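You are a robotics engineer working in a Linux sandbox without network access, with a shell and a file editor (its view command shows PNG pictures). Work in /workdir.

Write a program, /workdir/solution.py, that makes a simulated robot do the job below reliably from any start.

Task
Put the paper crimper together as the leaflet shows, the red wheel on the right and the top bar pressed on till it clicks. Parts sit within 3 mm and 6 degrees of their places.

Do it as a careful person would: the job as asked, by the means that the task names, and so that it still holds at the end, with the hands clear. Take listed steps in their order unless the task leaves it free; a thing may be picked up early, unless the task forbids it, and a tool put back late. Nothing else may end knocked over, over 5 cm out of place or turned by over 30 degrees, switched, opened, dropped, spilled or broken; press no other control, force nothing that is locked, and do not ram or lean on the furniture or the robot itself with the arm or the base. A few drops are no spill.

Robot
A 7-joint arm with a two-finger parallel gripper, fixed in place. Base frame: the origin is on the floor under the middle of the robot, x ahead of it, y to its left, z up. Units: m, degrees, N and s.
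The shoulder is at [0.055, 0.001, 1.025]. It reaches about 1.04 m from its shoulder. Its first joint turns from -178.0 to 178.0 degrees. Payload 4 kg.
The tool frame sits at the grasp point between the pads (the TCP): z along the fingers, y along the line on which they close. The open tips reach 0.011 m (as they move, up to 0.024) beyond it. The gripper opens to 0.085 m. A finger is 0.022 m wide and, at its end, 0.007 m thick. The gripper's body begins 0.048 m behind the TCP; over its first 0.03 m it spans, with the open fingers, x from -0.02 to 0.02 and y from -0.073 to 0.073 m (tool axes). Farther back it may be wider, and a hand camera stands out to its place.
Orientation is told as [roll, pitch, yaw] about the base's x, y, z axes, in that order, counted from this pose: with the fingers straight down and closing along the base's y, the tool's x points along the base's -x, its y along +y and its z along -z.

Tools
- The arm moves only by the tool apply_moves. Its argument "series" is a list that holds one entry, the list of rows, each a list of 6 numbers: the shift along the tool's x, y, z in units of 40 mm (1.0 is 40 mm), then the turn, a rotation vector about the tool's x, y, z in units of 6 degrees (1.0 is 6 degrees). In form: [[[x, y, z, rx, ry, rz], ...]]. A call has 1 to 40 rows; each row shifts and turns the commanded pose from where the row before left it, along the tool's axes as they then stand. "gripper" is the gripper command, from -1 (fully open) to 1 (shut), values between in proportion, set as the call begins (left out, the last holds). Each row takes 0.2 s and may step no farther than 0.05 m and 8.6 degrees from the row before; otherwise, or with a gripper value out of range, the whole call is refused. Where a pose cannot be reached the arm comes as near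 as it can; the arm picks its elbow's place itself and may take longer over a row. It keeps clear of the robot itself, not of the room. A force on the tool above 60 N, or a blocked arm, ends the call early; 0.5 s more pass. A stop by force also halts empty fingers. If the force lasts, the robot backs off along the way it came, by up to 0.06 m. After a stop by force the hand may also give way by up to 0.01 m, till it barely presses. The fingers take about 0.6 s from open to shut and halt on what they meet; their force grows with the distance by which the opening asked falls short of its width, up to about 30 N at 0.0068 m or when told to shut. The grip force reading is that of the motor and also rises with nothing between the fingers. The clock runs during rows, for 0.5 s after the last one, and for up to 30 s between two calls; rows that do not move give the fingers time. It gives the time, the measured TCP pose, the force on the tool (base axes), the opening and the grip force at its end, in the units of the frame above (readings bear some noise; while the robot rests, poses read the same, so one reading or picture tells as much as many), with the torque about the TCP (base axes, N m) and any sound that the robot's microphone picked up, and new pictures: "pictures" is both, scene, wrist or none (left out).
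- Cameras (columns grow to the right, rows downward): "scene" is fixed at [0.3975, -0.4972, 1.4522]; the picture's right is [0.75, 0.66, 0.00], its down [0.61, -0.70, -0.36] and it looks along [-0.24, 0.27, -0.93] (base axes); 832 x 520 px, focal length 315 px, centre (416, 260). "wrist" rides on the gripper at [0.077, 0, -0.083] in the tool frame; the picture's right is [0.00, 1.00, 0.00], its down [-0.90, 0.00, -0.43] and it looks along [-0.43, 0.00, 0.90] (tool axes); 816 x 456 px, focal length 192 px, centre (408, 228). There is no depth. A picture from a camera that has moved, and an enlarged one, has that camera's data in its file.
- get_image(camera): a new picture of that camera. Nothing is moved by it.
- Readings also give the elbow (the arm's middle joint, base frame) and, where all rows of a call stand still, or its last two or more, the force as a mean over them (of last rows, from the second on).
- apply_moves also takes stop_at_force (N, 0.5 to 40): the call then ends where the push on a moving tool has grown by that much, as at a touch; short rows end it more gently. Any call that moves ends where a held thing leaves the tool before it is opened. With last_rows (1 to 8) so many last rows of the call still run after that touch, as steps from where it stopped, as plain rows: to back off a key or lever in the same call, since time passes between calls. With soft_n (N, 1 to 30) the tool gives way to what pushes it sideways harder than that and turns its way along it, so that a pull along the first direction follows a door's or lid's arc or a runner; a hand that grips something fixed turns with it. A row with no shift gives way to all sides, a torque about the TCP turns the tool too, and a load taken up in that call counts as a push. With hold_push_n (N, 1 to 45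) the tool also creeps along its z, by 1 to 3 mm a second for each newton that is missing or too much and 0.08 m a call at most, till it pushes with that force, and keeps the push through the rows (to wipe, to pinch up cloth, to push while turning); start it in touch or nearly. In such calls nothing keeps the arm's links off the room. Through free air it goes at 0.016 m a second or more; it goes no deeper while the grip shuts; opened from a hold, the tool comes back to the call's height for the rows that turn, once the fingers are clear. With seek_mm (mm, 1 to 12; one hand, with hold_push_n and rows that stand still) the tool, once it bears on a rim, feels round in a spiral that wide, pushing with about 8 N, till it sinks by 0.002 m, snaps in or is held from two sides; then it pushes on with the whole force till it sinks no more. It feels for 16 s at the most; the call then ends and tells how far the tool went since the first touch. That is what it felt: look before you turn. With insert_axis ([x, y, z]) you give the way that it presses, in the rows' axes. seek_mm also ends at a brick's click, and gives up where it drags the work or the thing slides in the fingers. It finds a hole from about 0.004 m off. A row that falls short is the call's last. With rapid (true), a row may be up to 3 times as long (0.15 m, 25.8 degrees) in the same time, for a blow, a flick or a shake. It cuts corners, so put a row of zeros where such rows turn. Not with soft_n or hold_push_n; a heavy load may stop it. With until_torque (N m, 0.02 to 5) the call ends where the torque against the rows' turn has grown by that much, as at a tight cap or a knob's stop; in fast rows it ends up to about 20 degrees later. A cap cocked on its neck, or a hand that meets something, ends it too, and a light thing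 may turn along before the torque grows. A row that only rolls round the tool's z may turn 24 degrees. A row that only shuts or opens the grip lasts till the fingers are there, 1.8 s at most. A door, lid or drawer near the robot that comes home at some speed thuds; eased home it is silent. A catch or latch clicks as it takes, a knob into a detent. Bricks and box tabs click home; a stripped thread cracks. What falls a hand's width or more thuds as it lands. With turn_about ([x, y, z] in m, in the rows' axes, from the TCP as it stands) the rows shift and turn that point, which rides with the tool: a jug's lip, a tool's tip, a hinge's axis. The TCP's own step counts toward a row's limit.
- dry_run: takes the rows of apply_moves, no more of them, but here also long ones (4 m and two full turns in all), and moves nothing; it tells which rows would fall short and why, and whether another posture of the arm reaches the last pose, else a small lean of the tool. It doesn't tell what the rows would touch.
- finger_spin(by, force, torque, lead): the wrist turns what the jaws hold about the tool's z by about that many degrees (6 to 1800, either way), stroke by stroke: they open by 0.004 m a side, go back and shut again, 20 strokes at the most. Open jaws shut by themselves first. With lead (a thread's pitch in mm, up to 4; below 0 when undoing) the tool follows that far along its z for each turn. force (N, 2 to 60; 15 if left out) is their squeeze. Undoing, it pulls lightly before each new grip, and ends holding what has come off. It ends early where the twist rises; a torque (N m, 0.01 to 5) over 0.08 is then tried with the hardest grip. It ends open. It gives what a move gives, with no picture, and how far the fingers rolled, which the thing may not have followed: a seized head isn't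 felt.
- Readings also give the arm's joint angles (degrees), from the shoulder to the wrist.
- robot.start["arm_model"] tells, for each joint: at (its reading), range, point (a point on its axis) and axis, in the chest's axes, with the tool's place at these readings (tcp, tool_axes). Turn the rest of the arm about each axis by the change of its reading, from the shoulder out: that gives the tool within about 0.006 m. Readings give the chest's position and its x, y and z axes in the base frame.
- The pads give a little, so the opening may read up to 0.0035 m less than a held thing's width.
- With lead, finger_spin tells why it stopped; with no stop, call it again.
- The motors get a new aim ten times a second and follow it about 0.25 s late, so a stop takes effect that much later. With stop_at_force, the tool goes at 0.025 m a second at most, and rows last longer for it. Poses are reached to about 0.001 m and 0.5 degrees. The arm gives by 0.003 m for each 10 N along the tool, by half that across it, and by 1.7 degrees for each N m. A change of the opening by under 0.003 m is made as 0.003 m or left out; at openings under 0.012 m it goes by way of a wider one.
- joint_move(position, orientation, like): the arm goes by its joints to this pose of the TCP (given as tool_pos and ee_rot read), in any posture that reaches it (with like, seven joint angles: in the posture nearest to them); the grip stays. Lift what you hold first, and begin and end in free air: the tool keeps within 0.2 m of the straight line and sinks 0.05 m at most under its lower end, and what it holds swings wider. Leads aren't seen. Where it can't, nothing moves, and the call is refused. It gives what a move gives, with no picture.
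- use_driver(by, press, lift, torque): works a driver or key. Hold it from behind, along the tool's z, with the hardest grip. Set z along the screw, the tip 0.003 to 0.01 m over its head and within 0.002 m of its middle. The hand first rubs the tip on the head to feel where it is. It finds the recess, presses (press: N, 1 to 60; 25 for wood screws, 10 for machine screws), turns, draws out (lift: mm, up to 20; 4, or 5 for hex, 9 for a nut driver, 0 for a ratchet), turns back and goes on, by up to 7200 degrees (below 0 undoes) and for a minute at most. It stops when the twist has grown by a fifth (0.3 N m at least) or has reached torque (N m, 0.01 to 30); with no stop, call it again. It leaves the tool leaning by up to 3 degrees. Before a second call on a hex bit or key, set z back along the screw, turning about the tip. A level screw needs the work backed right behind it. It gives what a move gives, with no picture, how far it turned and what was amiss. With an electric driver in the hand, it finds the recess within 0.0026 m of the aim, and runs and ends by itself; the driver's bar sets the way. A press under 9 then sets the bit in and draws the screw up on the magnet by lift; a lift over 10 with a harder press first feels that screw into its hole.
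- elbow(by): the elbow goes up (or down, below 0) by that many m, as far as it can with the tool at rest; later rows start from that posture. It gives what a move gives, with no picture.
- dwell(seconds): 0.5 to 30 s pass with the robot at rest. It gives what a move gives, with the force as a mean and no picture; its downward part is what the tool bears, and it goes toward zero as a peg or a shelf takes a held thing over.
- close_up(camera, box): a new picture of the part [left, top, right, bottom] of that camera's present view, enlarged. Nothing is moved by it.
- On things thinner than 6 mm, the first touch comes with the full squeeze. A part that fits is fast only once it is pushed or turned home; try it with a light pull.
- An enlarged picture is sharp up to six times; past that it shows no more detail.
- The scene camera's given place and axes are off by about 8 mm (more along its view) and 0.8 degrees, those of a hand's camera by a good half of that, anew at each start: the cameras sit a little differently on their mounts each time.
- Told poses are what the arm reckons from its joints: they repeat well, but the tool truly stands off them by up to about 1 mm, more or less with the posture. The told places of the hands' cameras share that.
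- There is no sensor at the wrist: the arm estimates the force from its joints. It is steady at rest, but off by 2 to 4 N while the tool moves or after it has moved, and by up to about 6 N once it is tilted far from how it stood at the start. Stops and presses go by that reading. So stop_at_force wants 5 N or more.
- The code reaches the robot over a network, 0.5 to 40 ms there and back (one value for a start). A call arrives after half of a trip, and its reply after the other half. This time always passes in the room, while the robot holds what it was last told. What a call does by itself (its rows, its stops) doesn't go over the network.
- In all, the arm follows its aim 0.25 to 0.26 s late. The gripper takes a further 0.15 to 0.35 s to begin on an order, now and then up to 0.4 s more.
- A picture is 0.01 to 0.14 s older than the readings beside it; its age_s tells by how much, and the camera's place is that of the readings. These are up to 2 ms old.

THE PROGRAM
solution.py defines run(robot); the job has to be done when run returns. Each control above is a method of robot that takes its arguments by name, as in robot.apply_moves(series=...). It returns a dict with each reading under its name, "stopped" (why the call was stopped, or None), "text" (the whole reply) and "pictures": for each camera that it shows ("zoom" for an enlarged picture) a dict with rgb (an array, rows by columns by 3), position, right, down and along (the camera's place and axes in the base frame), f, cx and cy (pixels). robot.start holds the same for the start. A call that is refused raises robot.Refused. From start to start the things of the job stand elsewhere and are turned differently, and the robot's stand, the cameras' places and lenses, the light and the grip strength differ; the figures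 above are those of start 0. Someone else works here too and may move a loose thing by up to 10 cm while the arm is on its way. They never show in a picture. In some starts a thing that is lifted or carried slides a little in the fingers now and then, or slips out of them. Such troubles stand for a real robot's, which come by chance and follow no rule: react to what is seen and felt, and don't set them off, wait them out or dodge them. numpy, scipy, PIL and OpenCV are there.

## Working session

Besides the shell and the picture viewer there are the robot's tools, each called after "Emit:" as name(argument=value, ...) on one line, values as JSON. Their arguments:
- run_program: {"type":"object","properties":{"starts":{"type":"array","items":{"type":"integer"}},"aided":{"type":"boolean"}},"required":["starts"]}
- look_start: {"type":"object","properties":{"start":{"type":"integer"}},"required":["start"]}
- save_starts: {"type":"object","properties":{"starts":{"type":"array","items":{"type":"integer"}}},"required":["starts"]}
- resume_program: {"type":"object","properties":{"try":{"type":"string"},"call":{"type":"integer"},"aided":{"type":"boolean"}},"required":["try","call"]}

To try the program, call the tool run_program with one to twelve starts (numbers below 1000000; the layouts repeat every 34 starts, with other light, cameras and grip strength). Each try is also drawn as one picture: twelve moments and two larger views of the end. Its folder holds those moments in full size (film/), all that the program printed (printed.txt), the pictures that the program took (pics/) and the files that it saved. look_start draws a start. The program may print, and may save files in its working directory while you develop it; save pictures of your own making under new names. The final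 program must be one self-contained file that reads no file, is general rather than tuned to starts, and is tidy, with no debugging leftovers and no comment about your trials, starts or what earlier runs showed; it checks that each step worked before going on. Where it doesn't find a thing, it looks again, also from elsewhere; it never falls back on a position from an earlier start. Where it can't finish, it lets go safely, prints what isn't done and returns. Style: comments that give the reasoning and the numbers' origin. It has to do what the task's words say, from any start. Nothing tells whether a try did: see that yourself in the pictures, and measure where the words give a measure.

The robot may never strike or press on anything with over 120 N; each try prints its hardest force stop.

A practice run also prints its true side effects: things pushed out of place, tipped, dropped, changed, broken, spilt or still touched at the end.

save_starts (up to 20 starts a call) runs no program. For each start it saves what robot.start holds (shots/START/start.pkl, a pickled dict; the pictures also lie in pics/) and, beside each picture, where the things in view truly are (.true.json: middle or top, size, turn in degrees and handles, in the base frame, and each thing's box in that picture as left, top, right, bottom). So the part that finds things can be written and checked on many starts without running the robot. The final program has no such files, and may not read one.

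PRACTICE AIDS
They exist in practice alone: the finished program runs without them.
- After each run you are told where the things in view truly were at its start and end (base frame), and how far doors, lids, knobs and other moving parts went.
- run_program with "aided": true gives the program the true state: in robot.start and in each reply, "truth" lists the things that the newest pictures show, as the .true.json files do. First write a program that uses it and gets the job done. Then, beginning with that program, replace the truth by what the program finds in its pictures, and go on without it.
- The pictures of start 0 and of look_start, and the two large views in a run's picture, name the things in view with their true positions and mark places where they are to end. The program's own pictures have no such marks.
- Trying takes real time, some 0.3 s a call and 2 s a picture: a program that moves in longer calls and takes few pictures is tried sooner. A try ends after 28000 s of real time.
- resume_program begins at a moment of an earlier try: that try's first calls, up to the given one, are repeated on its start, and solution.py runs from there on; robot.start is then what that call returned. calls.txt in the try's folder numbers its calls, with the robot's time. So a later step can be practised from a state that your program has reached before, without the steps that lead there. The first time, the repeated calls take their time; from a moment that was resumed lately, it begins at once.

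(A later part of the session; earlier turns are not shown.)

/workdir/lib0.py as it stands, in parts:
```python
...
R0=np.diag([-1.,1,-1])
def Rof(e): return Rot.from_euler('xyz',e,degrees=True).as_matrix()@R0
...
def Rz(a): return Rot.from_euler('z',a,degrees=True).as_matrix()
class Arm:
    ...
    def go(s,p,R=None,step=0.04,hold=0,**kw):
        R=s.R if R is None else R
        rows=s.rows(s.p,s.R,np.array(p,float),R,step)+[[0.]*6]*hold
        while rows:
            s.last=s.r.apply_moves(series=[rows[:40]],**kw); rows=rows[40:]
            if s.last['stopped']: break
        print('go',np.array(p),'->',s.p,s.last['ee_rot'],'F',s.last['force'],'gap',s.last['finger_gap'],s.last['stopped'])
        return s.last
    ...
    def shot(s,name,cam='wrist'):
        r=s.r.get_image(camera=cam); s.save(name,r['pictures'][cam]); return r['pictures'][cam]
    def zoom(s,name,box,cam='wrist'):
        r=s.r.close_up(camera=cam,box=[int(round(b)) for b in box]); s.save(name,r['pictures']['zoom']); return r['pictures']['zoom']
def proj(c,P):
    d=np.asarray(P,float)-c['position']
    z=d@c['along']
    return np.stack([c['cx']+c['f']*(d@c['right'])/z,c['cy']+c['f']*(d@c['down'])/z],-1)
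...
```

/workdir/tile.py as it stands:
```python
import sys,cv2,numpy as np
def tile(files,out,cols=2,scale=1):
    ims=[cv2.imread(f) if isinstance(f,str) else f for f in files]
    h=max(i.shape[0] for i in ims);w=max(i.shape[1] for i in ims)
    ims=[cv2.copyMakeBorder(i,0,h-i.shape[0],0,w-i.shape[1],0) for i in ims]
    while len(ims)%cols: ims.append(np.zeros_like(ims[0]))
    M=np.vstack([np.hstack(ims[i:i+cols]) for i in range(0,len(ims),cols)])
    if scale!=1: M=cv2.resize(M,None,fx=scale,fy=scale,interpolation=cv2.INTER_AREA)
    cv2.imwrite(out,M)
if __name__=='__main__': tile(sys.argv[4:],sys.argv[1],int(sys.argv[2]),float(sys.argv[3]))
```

View /workdir/v/a.png

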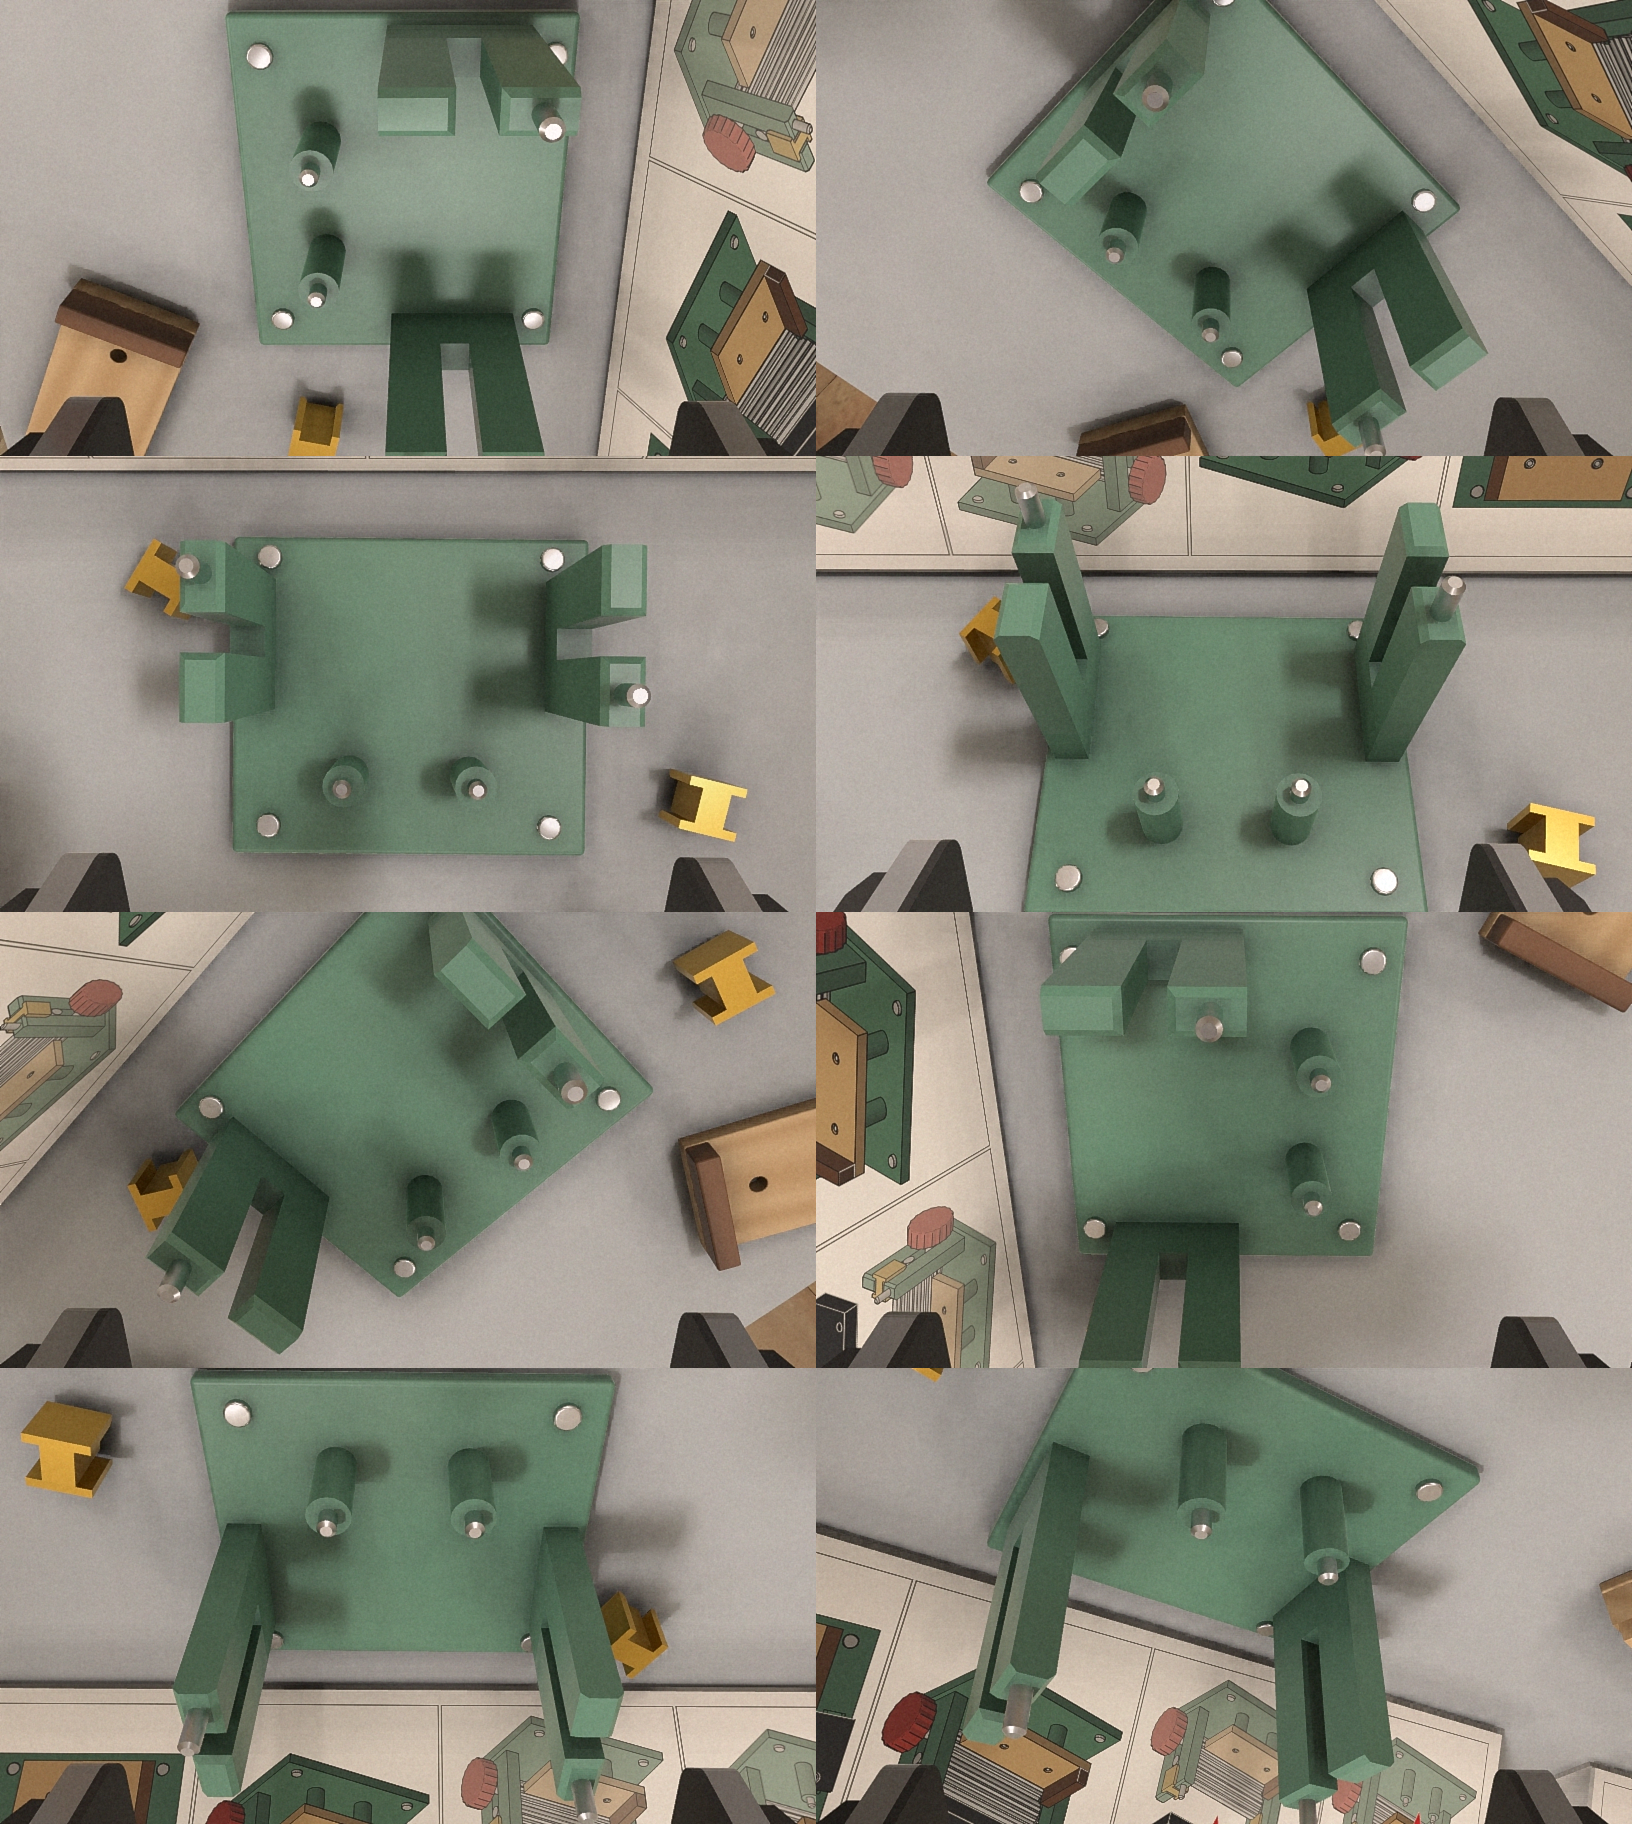

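View /workdir/v/b.png

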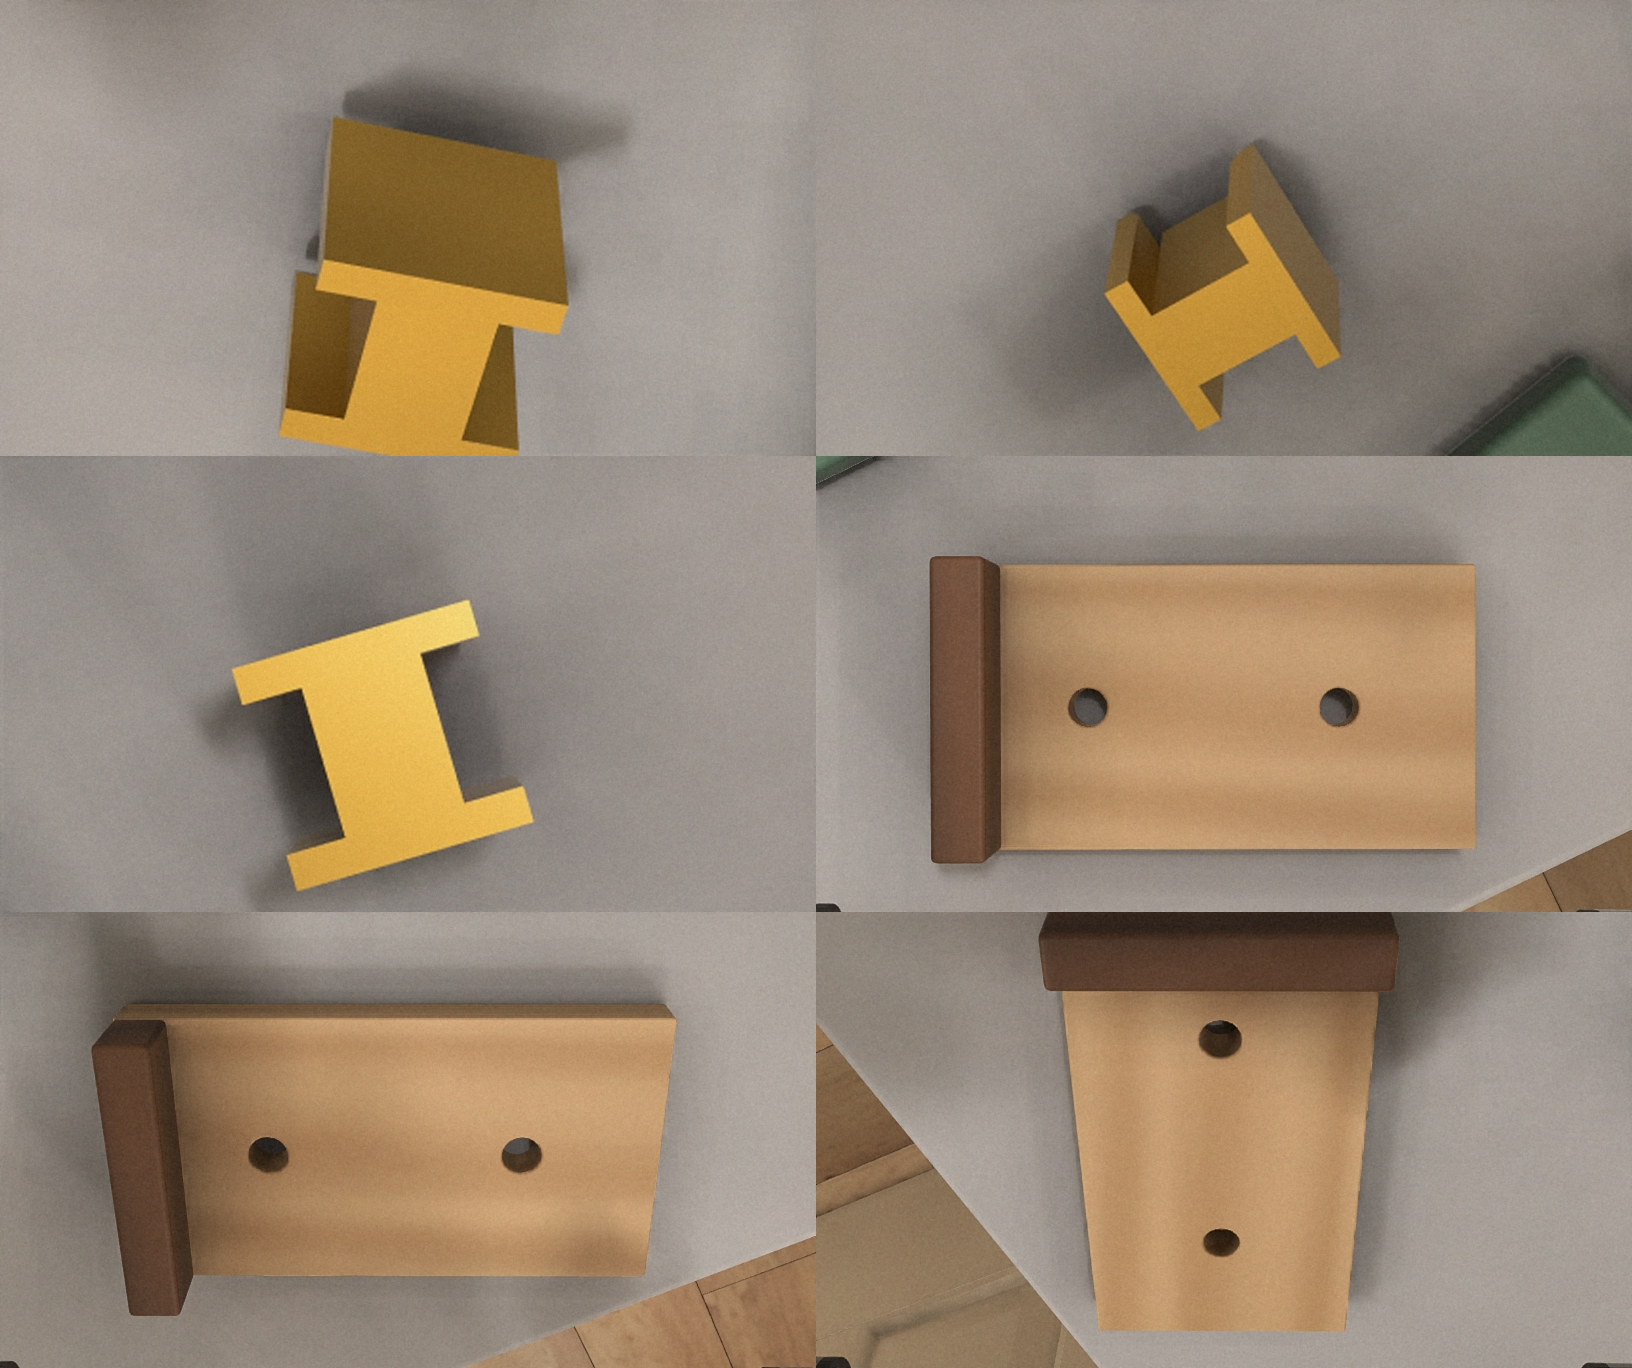

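View /workdir/v/c.png

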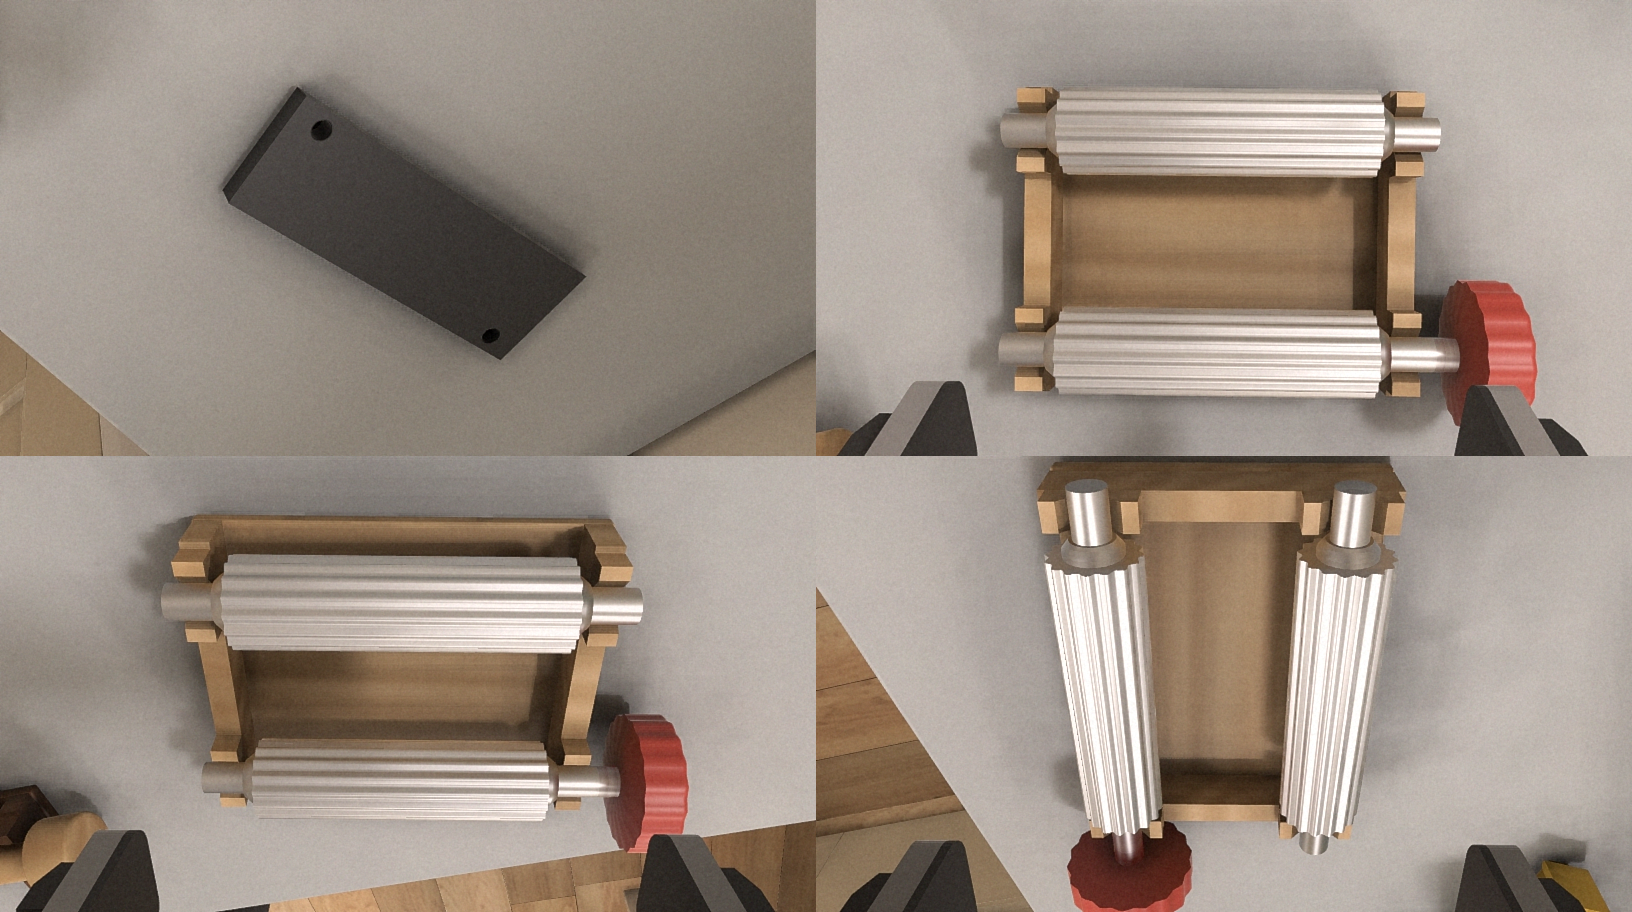

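```bash
cd /workdir; cat > body.py <<'E'
def run(robot):
    a=Arm(robot)
    sc=robot.start['pictures']['scene']
    P=np.array([0.25,-0.10,1.22])
    d=P-sc['position']; az=np.degrees(np.arctan2(d[1],d[0]))
    def snap(name):
        c=proj(sc,a.p+[0,0,0.06]); h=0.13*sc['f']/np.linalg.norm(d)
        a.zoom(name,[c[0]-h*1.6,c[1]-h,c[0]+h*1.6,c[1]+h],'scene')
        pickle.dump({k:v for k,v in a.last.items()},open(name+'_s.pkl','wb'))
        a.shot(name+'_w')
        print(a.last['text'])
    a.go([0.35,-0.10,1.12],Rz(-50)@R0)
    a.go(P,Rz(az-180)@R0,hold=2); snap('g0')
    for i,g in enumerate([0,0.5,1]):
        a.go(P,Rz(az-180)@R0,hold=5,gripper=g); snap(f'g{i+1}')
    a.go(P,Rz(az-270)@R0,hold=2); snap('g4')
    a.go(P,Rz(az-270)@R0,hold=5,gripper=-1); snap('g5')
    a.go(P,Rz(az-360)@R0,hold=2); snap('g6')
    for g in [-0.8,-0.6,-0.4,-0.2,0,0.2,0.4,0.6,0.7,0.8,0.9,0.6,0.2,-0.2]:
        r=robot.apply_moves(series=[[[0]*6]],gripper=g);print(g,r['finger_gap'],r['gripper_force'],r['time'])
E
cat lib0.py body.py > solution.py
python3 - <<'E'
import json,numpy as np
for s in range(34):
    T={}
    for c in ['scene','wrist']:
        for x in json.load(open(f'shots/{s}/pics/000_{c}.true.json'))['things']:
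            T[(x['name'],tuple(x['centre']))]=x
    o=[]
    for (n,c),x in T.items():
        if n in('bearing block','feed plate','top bar'):
            r=np.hypot(c[0]-0.055,c[1]);az=np.degrees(np.arctan2(c[1],c[0]-0.055))
            if r>0.69: o.append(f"{n} r={r:.3f} phi={(x['yaw']-az+90)%180-90:.0f}")
    print(s,o)
E
```

```text
0 []
1 ['bearing block r=0.696 phi=23', 'top bar r=0.708 phi=-61']
2 []
3 ['bearing block r=0.711 phi=43', 'top bar r=0.857 phi=-11']
4 []
5 ['bearing block r=0.697 phi=-51', 'bearing block r=0.691 phi=82', 'top bar r=0.730 phi=-67']
6 []
7 ['top bar r=0.715 phi=-53']
8 ['feed plate r=0.727 phi=-11']
9 ['feed plate r=0.704 phi=-22']
10 ['feed plate r=0.718 phi=10']
11 []
12 []
13 ['bearing block r=0.769 phi=68', 'top bar r=0.704 phi=-61']
14 ['top bar r=0.697 phi=-60']
15 []
16 ['bearing block r=0.750 phi=-71']
17 ['bearing block r=0.742 phi=65']
18 []
19 ['top bar r=0.709 phi=-22']
20 ['top bar r=0.706 phi=-57']
21 []
22 ['top bar r=0.696 phi=-50']
23 ['top bar r=0.755 phi=-9']
24 []
25 ['top bar r=0.798 phi=6']
26 ['top bar r=0.766 phi=-61']
27 []
28 ['top bar r=0.833 phi=79']
29 []
30 []
31 []
32 []
33 []
```

Emit:
run_program(starts=[5])

```text
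start 5: the program ran to its end; ended at 31 s after 36 calls; force stops 0; side effects: none; picture: runs/007_start5/film.png
truly, at the start (base frame, m): red-wheeled roller middle [0.44, 0.463, 0.767], turned 97.0 degrees; plain fluted roller middle [0.484, 0.51, 0.767], turned 79.0 degrees; bearing block middle [0.581, 0.458, 0.752], turned -10.0 degrees; bearing block middle [0.706, 0.231, 0.752], turned -78.0 degrees; feed plate middle [0.629, 0.262, 0.75], turned -43.0 degrees; top bar middle [0.769, 0.154, 0.746], turned -55.0 degrees; door middle [0.475, -0.475, 0.999], turned to 0.0 degrees (shut 0.0, open 100.0)
truly, at the end (base frame, m): red-wheeled roller middle [0.44, 0.463, 0.767], turned 97.0 degrees; plain fluted roller middle [0.484, 0.51, 0.767], turned 79.0 degrees; bearing block middle [0.581, 0.458, 0.752], turned -10.0 degrees; bearing block middle [0.706, 0.231, 0.752], turned -78.0 degrees; feed plate middle [0.629, 0.262, 0.75], turned -43.0 degrees; top bar middle [0.769, 0.154, 0.746], turned -55.0 degrees
truly, parts that move: door turns from 0 (shut) to 100 (open) degrees: 0 at the start, 0 to 0 on the way, 0 at the end
2812, 0.1812, 1.334]
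out of reach, approached as far as the arm can: row 1 (row 1: joint 6, 7 at its end (1 is at the shoulder); short by 0.014 m and 6.0 degrees)
joints allow a turn about the tool's z of: [0.0, -360.0]
chest position: [-0.0001, -0.0001, 1.0246]
chest axes: [[1.0, 0.0, 0.0], [0.0, 1.0, 0.0], [0.0, 0.0, 1.0]]
go [ 0.25 -0.1   1.22] -> [ 0.2964 -0.1017  1.168 ] [0.3, -0.5, -83.9] F [0.8, 1.1, -0.2] gap 0.0 None
time: 9.3
tool_pos: [0.2964, -0.1017, 1.168]
ee_rot: [0.3, -0.5, -83.9]
force: [0.8, 1.1, -0.2]
ft_torque: [-0.36, 0.19, -0.09]
finger_gap: 0.0
gripper_force: 26.7
joint angles: [42.6, 42.0, 138.0, 92.5, -30.8, 117.2, -175.7]
elbow: [0.281, 0.1799, 1.3351]
out of reach, approached as far as the arm can: row 1 (row 1: joint 6, 7 at its end (1 is at the shoulder); short by 0.004 m and 7.0 degrees)
joints allow a turn about the tool's z of: [0.0, -360.0]
chest position: [-0.0001, -0.0001, 1.0246]
chest axes: [[1.0, 0.0, 0.0], [0.0, 1.0, 0.0], [0.0, 0.0, 1.0]]
go [ 0.25 -0.1   1.22] -> [ 0.2966 -0.1021  1.1669] [0.3, -0.5, -84.3] F [0.9, 0.2, 0.9] gap 0.0852 None
time: 10.6
tool_pos: [0.2966, -0.1021, 1.1669]
ee_rot: [0.3, -0.5, -84.3]
force: [0.9, 0.2, 0.9]
ft_torque: [-0.12, 0.27, -0.08]
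finger_gap: 0.0852
gripper_force: 0.0
joint angles: [42.3, 42.2, 138.0, 92.7, -30.9, 117.1, -175.8]
elbow: [0.2821, 0.18, 1.3342]
out of reach, approached as far as the arm can: row 1 (row 1: joint 6, 7 at its end (1 is at the shoulder); short by 0.004 m and 7.0 degrees)
joints allow a turn about the tool's z of: [0.0, -360.0]
chest position: [-0.0001, -0.0001, 1.0246]
chest axes: [[1.0, 0.0, 0.0], [0.0, 1.0, 0.0], [0.0, 0.0, 1.0]]
go [ 0.25 -0.1   1.22] -> [ 0.25   -0.1003  1.2202] [0.2, -0.2, 63.1] F [0.7, 1.0, -0.4] gap 0.0852 None
time: 15.5
tool_pos: [0.25, -0.1003, 1.2202]
ee_rot: [0.2, -0.2, 63.1]
force: [0.7, 1.0, -0.4]
mean force: [0.7, 0.97, -0.25]
ft_torque: [-0.11, 0.24, -0.03]
finger_gap: 0.0852
gripper_force: 0.1
joint angles: [97.2, 17.0, 150.8, 85.4, -8.8, 109.6, -65.2]
elbow: [0.061, 0.127, 1.4259]
joints allow a turn about the tool's z of: [130.0, -70.0]
chest position: [-0.0001, -0.0001, 1.0246]
chest axes: [[1.0, 0.0, 0.0], [0.0, 1.0, 0.0], [0.0, 0.0, 1.0]]
-0.8 0.0764 0.0 16.7
-0.6 0.0684 0.1 17.8
-0.4 0.0592 0.0 18.8
-0.2 0.0512 0.1 19.9
0 0.0424 0.1 21.0
0.2 0.0344 0.1 22.1
0.4 0.0252 0.1 23.3
0.6 0.0176 0.1 24.2
0.7 0.0124 0.0 25.3
0.8 0.0088 0.1 26.6
0.9 0.004 0.1 28.1
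0.6 0.0172 0.0 29.2
0.2 0.034 0.1 30.3
-0.2 0.0508 0.0 31.5
```

```bash
cd /workdir; cat > body.py <<'E'
def run(robot):
    a=Arm(robot)
    sc=robot.start['pictures']['scene']
    P=np.array([0.30,-0.10,1.22])
    d=P-sc['position']; az=np.degrees(np.arctan2(d[1],d[0]))
    def snap(name):
        c=proj(sc,a.p+[0,0,0.08]); h=0.125*sc['f']/np.linalg.norm(d)
        a.zoom(name,[c[0]-h*1.6,c[1]-h,c[0]+h*1.6,c[1]+h],'scene')
        pickle.dump({k:v for k,v in a.last.items()},open(name+'_s.pkl','wb'))
        a.shot(name+'_w')
        print(a.last['joint angles'])
    a.go([0.42,-0.10,1.12],Rz(50)@R0)
    a.go(P,Rz(az)@R0,hold=2); snap('g0')
    a.go(P,Rz(az+90)@R0,hold=2); snap('g1')
    a.go(P,Rz(az+180)@R0,hold=2); snap('g2')
    for i,g in enumerate([0,0.5,1]):
        a.go(P,Rz(az+180)@R0,hold=5,gripper=g); snap(f'g{i+3}')
E
cat lib0.py body.py > solution.py
```

```text
(no output)
```

Emit:
run_program(starts=[5])

```text
start 5: the program ran to its end; ended at 16 s after 19 calls; force stops 0; side effects: none; picture: runs/008_start5/film.png
truly, at the start (base frame, m): red-wheeled roller middle [0.44, 0.463, 0.767], turned 97.0 degrees; plain fluted roller middle [0.484, 0.51, 0.767], turned 79.0 degrees; bearing block middle [0.581, 0.458, 0.752], turned -10.0 degrees; bearing block middle [0.706, 0.231, 0.752], turned -78.0 degrees; feed plate middle [0.629, 0.262, 0.75], turned -43.0 degrees; top bar middle [0.769, 0.154, 0.746], turned -55.0 degrees; door middle [0.475, -0.475, 0.999], turned to 0.0 degrees (shut 0.0, open 100.0)
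truly, at the end (base frame, m): red-wheeled roller middle [0.44, 0.463, 0.767], turned 97.0 degrees; plain fluted roller middle [0.484, 0.51, 0.767], turned 79.0 degrees; bearing block middle [0.581, 0.458, 0.752], turned -10.0 degrees; bearing block middle [0.706, 0.231, 0.752], turned -78.0 degrees; feed plate middle [0.629, 0.262, 0.75], turned -43.0 degrees; top bar middle [0.769, 0.154, 0.746], turned -55.0 degrees
truly, parts that move: door turns from 0 (shut) to 100 (open) degrees: 0 at the start, 0 to 0 on the way, 0 at the end
go [ 0.42 -0.1   1.12] -> [ 0.4197 -0.0999  1.1203] [0.0, -0.2, 50.2] F [-0.2, 1.3, 0.6] gap 0.0852 None
go [ 0.3  -0.1   1.22] -> [ 0.3004 -0.1     1.2209] [0.1, 0.0, 57.0] F [-0.1, 0.7, 0.3] gap 0.0852 None
[-4.6, -6.3, 15.2, 80.0, 1.7, 106.2, -102.8]
go [ 0.3  -0.1   1.22] -> [ 0.3009 -0.0998  1.2194] [0.2, -0.2, 147.3] F [-0.9, 0.4, 0.7] gap 0.0852 None
[3.0, -6.7, 21.3, 80.4, 2.7, 106.0, -13.8]
go [ 0.3  -0.1   1.22] -> [ 0.2992 -0.0996  1.2194] [0.3, 0.2, -122.3] F [0.3, -0.4, 1.0] gap 0.0852 None
[12.4, -8.1, 28.5, 81.1, 3.9, 105.7, 74.6]
go [ 0.3  -0.1   1.22] -> [ 0.3003 -0.0995  1.2195] [-0.2, -0.1, -122.3] F [-1.2, -0.3, 0.6] gap 0.0428 None
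[12.4, -7.5, 28.7, 80.6, 3.8, 106.1, 74.9]
go [ 0.3  -0.1   1.22] -> [ 0.3001 -0.1008  1.2199] [0.2, 0.1, -122.8] F [0.7, 1.3, -0.3] gap 0.0208 None
[12.3, -7.8, 28.7, 80.8, 3.8, 105.8, 74.4]
go [ 0.3  -0.1   1.22] -> [ 0.2998 -0.0996  1.2201] [-0.2, -0.1, -122.8] F [1.6, 0.9, 0.6] gap 0.0 None
[12.3, -7.5, 28.6, 80.5, 3.8, 106.3, 74.3]
```

```bash
cd /workdir; cat > ov.py <<'E'
exec(open('lib0.py').read())
from tile import tile
ims=[]
for i in range(6):
    c=pickle.load(open(f'runs/008_start5/g{i}.pkl','rb')); s=pickle.load(open(f'runs/008_start5/g{i}_s.pkl','rb'))
    R=Rof(s['ee_rot']);p=np.array(s['tool_pos'])
    im=c['rgb'][:,:,::-1].copy()
    im=(255*(im/255.)**0.55).astype(np.uint8)
    ax=0 if i==1 else 1
    for z in range(-200,30,20):
        for y in range(-100,121,20):
            q=np.zeros(3);q[ax]=y/1000;q[2]=z/1000
            u=proj(c,p+R@q); cv2.circle(im,tuple(int(round(x)) for x in u),1 if (y or z) else 3,(0,255,0) if y and z%100 else (0,0,255),-1)
    ims.append(im[:,130:700])
tile(ims,'v/a.png',3,1)
tile([f'runs/008_start5/g{i}_w.png' for i in (2,3,4,5)],'v/b.png',2,1)
E
python3 ov.py
```

```text
(no output)
```

View /workdir/v/a.png

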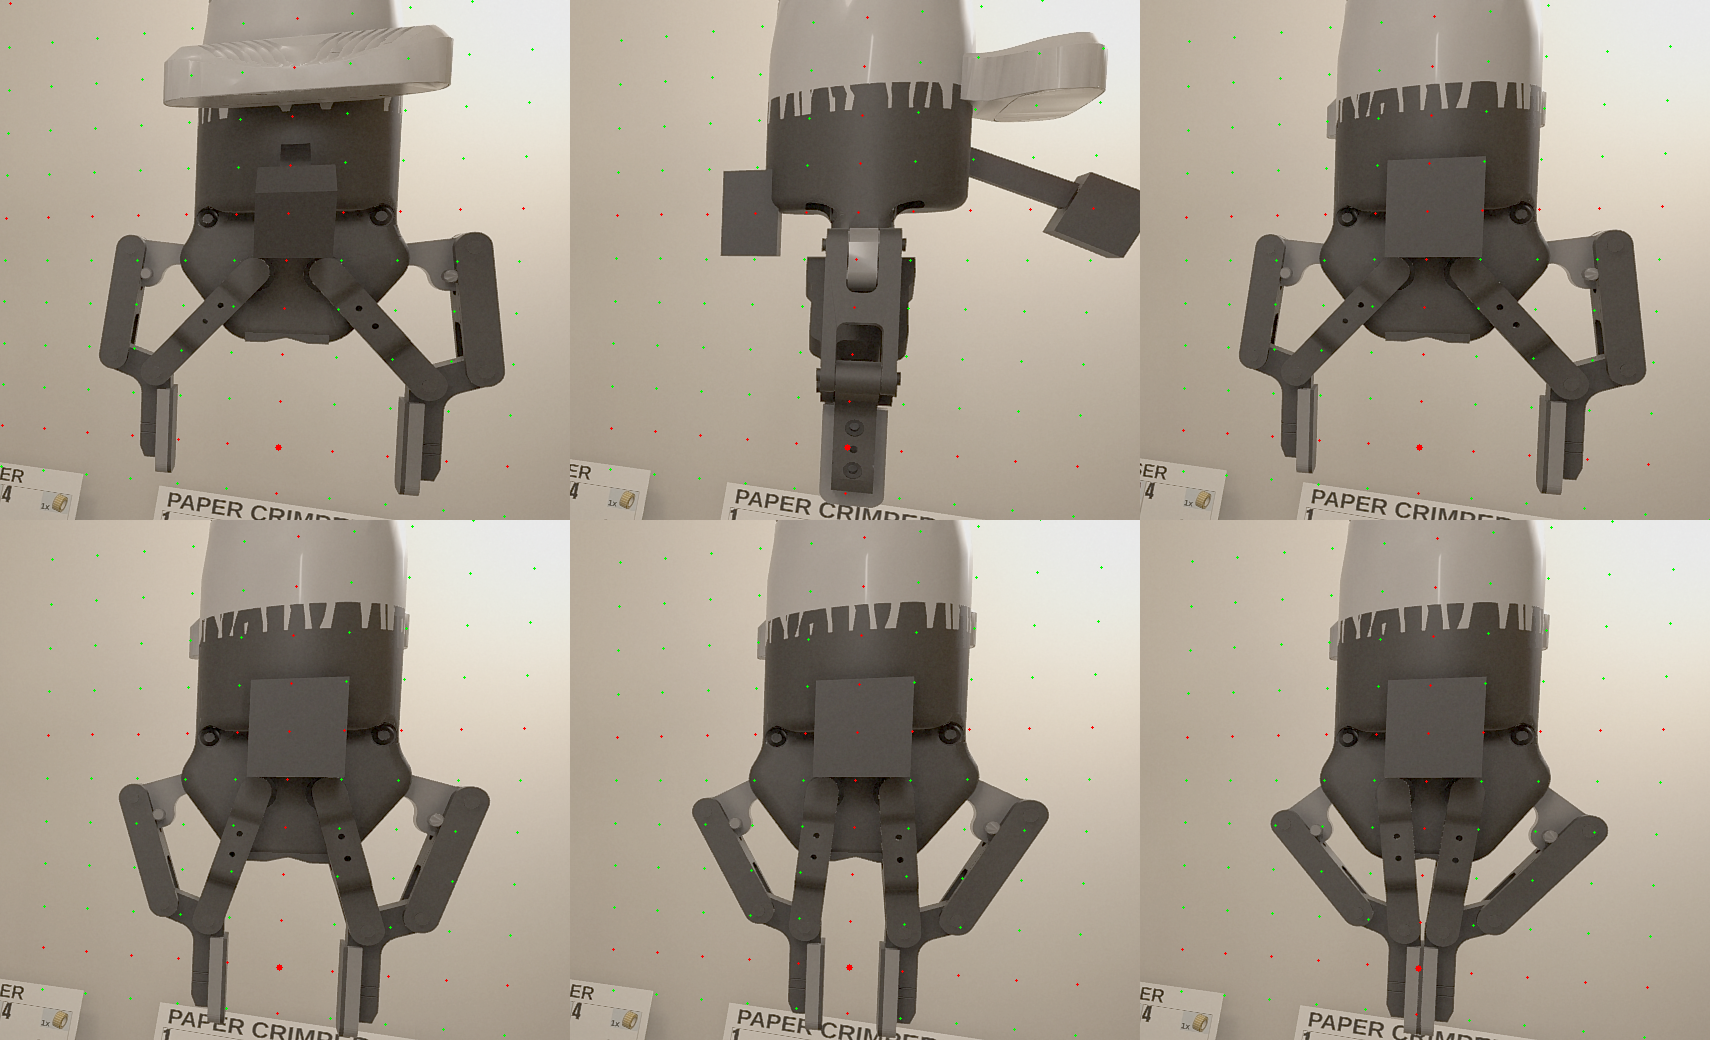

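View /workdir/v/b.png

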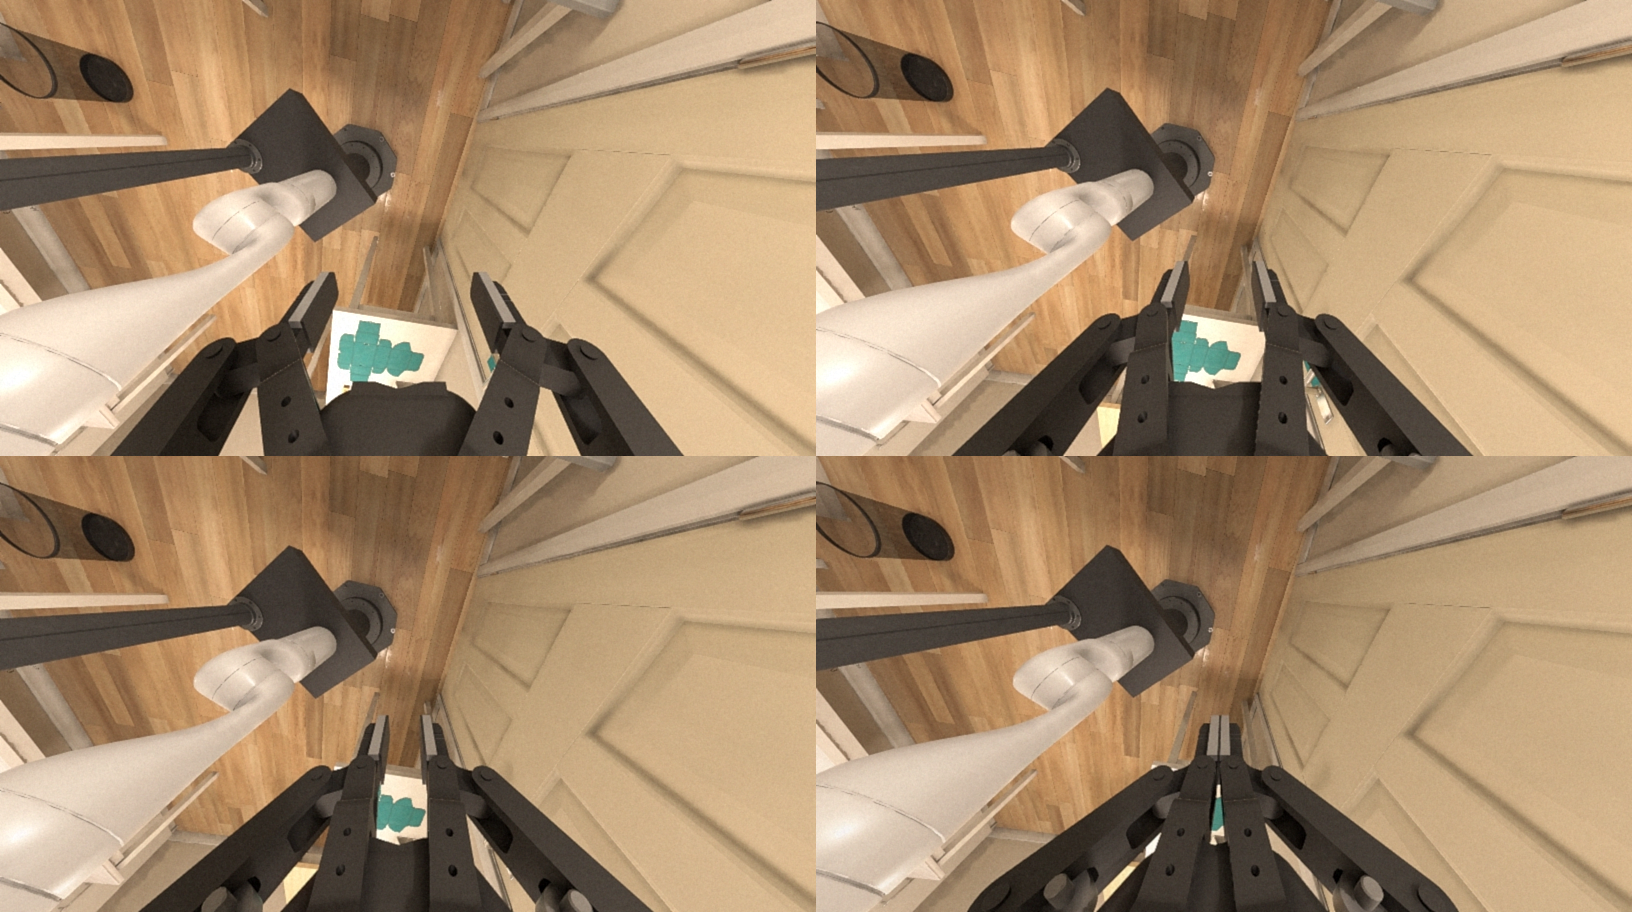

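```bash
cd /workdir; cat > ba0.py <<'E'
exec(open('lib0.py').read())
from scipy.optimize import least_squares
obs={'f2':dict(sBL=(269,101),sBR=(553,103),sFL=(268,369),sFR=(549,371),fL=(341,334),fR=(478,335),pBL=(186,109),pFR=(640,239),cFL=(234,396),cFR=(583,399),cBR=(587,85)),
'f0':dict(sFL=(259,56),sFR=(282,319),sBR=(533,319),fL=(308,178),fR=(316,300),pBL=(553,131),cFR=(260,344),cBR=(549,344),uRFi=(391,313),uRBi=(514,314)),
'f3':dict(sFL=(252,422),sFR=(568,425),fL=(337,329),fR=(486,330),pBL=(208,31),pFR=(639,126),uLFi=(272,302),uLFo=(240,302),uRFi=(552,304),uRFo=(582,305)),
'f4':dict(sBL=(210,195),sFL=(404,356),sFR=(609,187),fL=(426,331),fR=(523,251),pBL=(169,383),pFR=(575,180),uLFi=(329,284),uLBi=(234,206),cFL=(399,385),cFR=(653,177)),
'f5':dict(sBL=(279,316),sFL=(533,318),sFR=(557,49),fL=(497,296),fR=(506,171),pFR=(393,118),uLFi=(423,311),uLBi=(298,310),cFL=(556,343)),
'f6':dict(sFR=(237,46),sFL=(568,49),fR=(326,163),fL=(475,163),pFR=(188,382),pBL=(585,451),uRFi=(260,157),uRFo=(227,156),uLFi=(544,159),uLFo=(578,160))}
C={k:pickle.load(open(f'runs/006_start3/{k}.pkl','rb')) for k in obs}
names=sorted({n for o in obs.values() for n in o if sum(n in q for q in obs.values())>1})
def cam(c,x):
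    M=np.stack([c['right'],c['down'],c['along']],1)
    M2=M@Rot.from_rotvec(x[3:6]).as_matrix()
    return dict(c,position=c['position']+M@x[:3],right=M2[:,0],down=M2[:,1],along=M2[:,2])
def res(x):
    P=dict(zip(names,x[6:].reshape(-1,3)));r=[]
    for k,o in obs.items():
        c=cam(C[k],x)
        for n,uv in o.items():
            if n in P: r+=list(proj(c,P[n])-uv)
    return np.array(r+list(x[:3]/0.005)+list(x[3:6]/0.01))
x=np.r_[np.zeros(6),np.tile([0.537,0.435,0.78],len(names))]
s=least_squares(res,x,loss='soft_l1');print(s.x[:3]*1000,np.degrees(s.x[3:6]),np.std(s.fun))
for n,p in zip(names,s.x[6:].reshape(-1,3)): print(n,(p*1000).round(1))
E
python3 ba0.py
```

```text
[ 1.3251 -4.4649  6.4189] [-0.1073 -0.1606 -0.3119] 0.7523467587993037
cBR [601.9 491.1 746.9]
cFL [474.7 377.3 746.6]
cFR [602.1 377.2 745.5]
fL [517.  406.1 783.5]
fR [560.  406.  783.9]
pBL [484.3 467.8 838.5]
pFR [593.1 437.6 838.4]
sBL [487.4 484.1 749. ]
sBR [589.5 484.1 748.2]
sFL [487.7 387.7 749.4]
sFR [588.9 387.6 749.3]
uLBi [491.6 476.  751.9]
uLFi [489.8 429.7 748.3]
uLFo [478.4 429.5 749.1]
uRFi [587.4 429.6 748.5]
uRFo [598.6 429.4 748.5]
```

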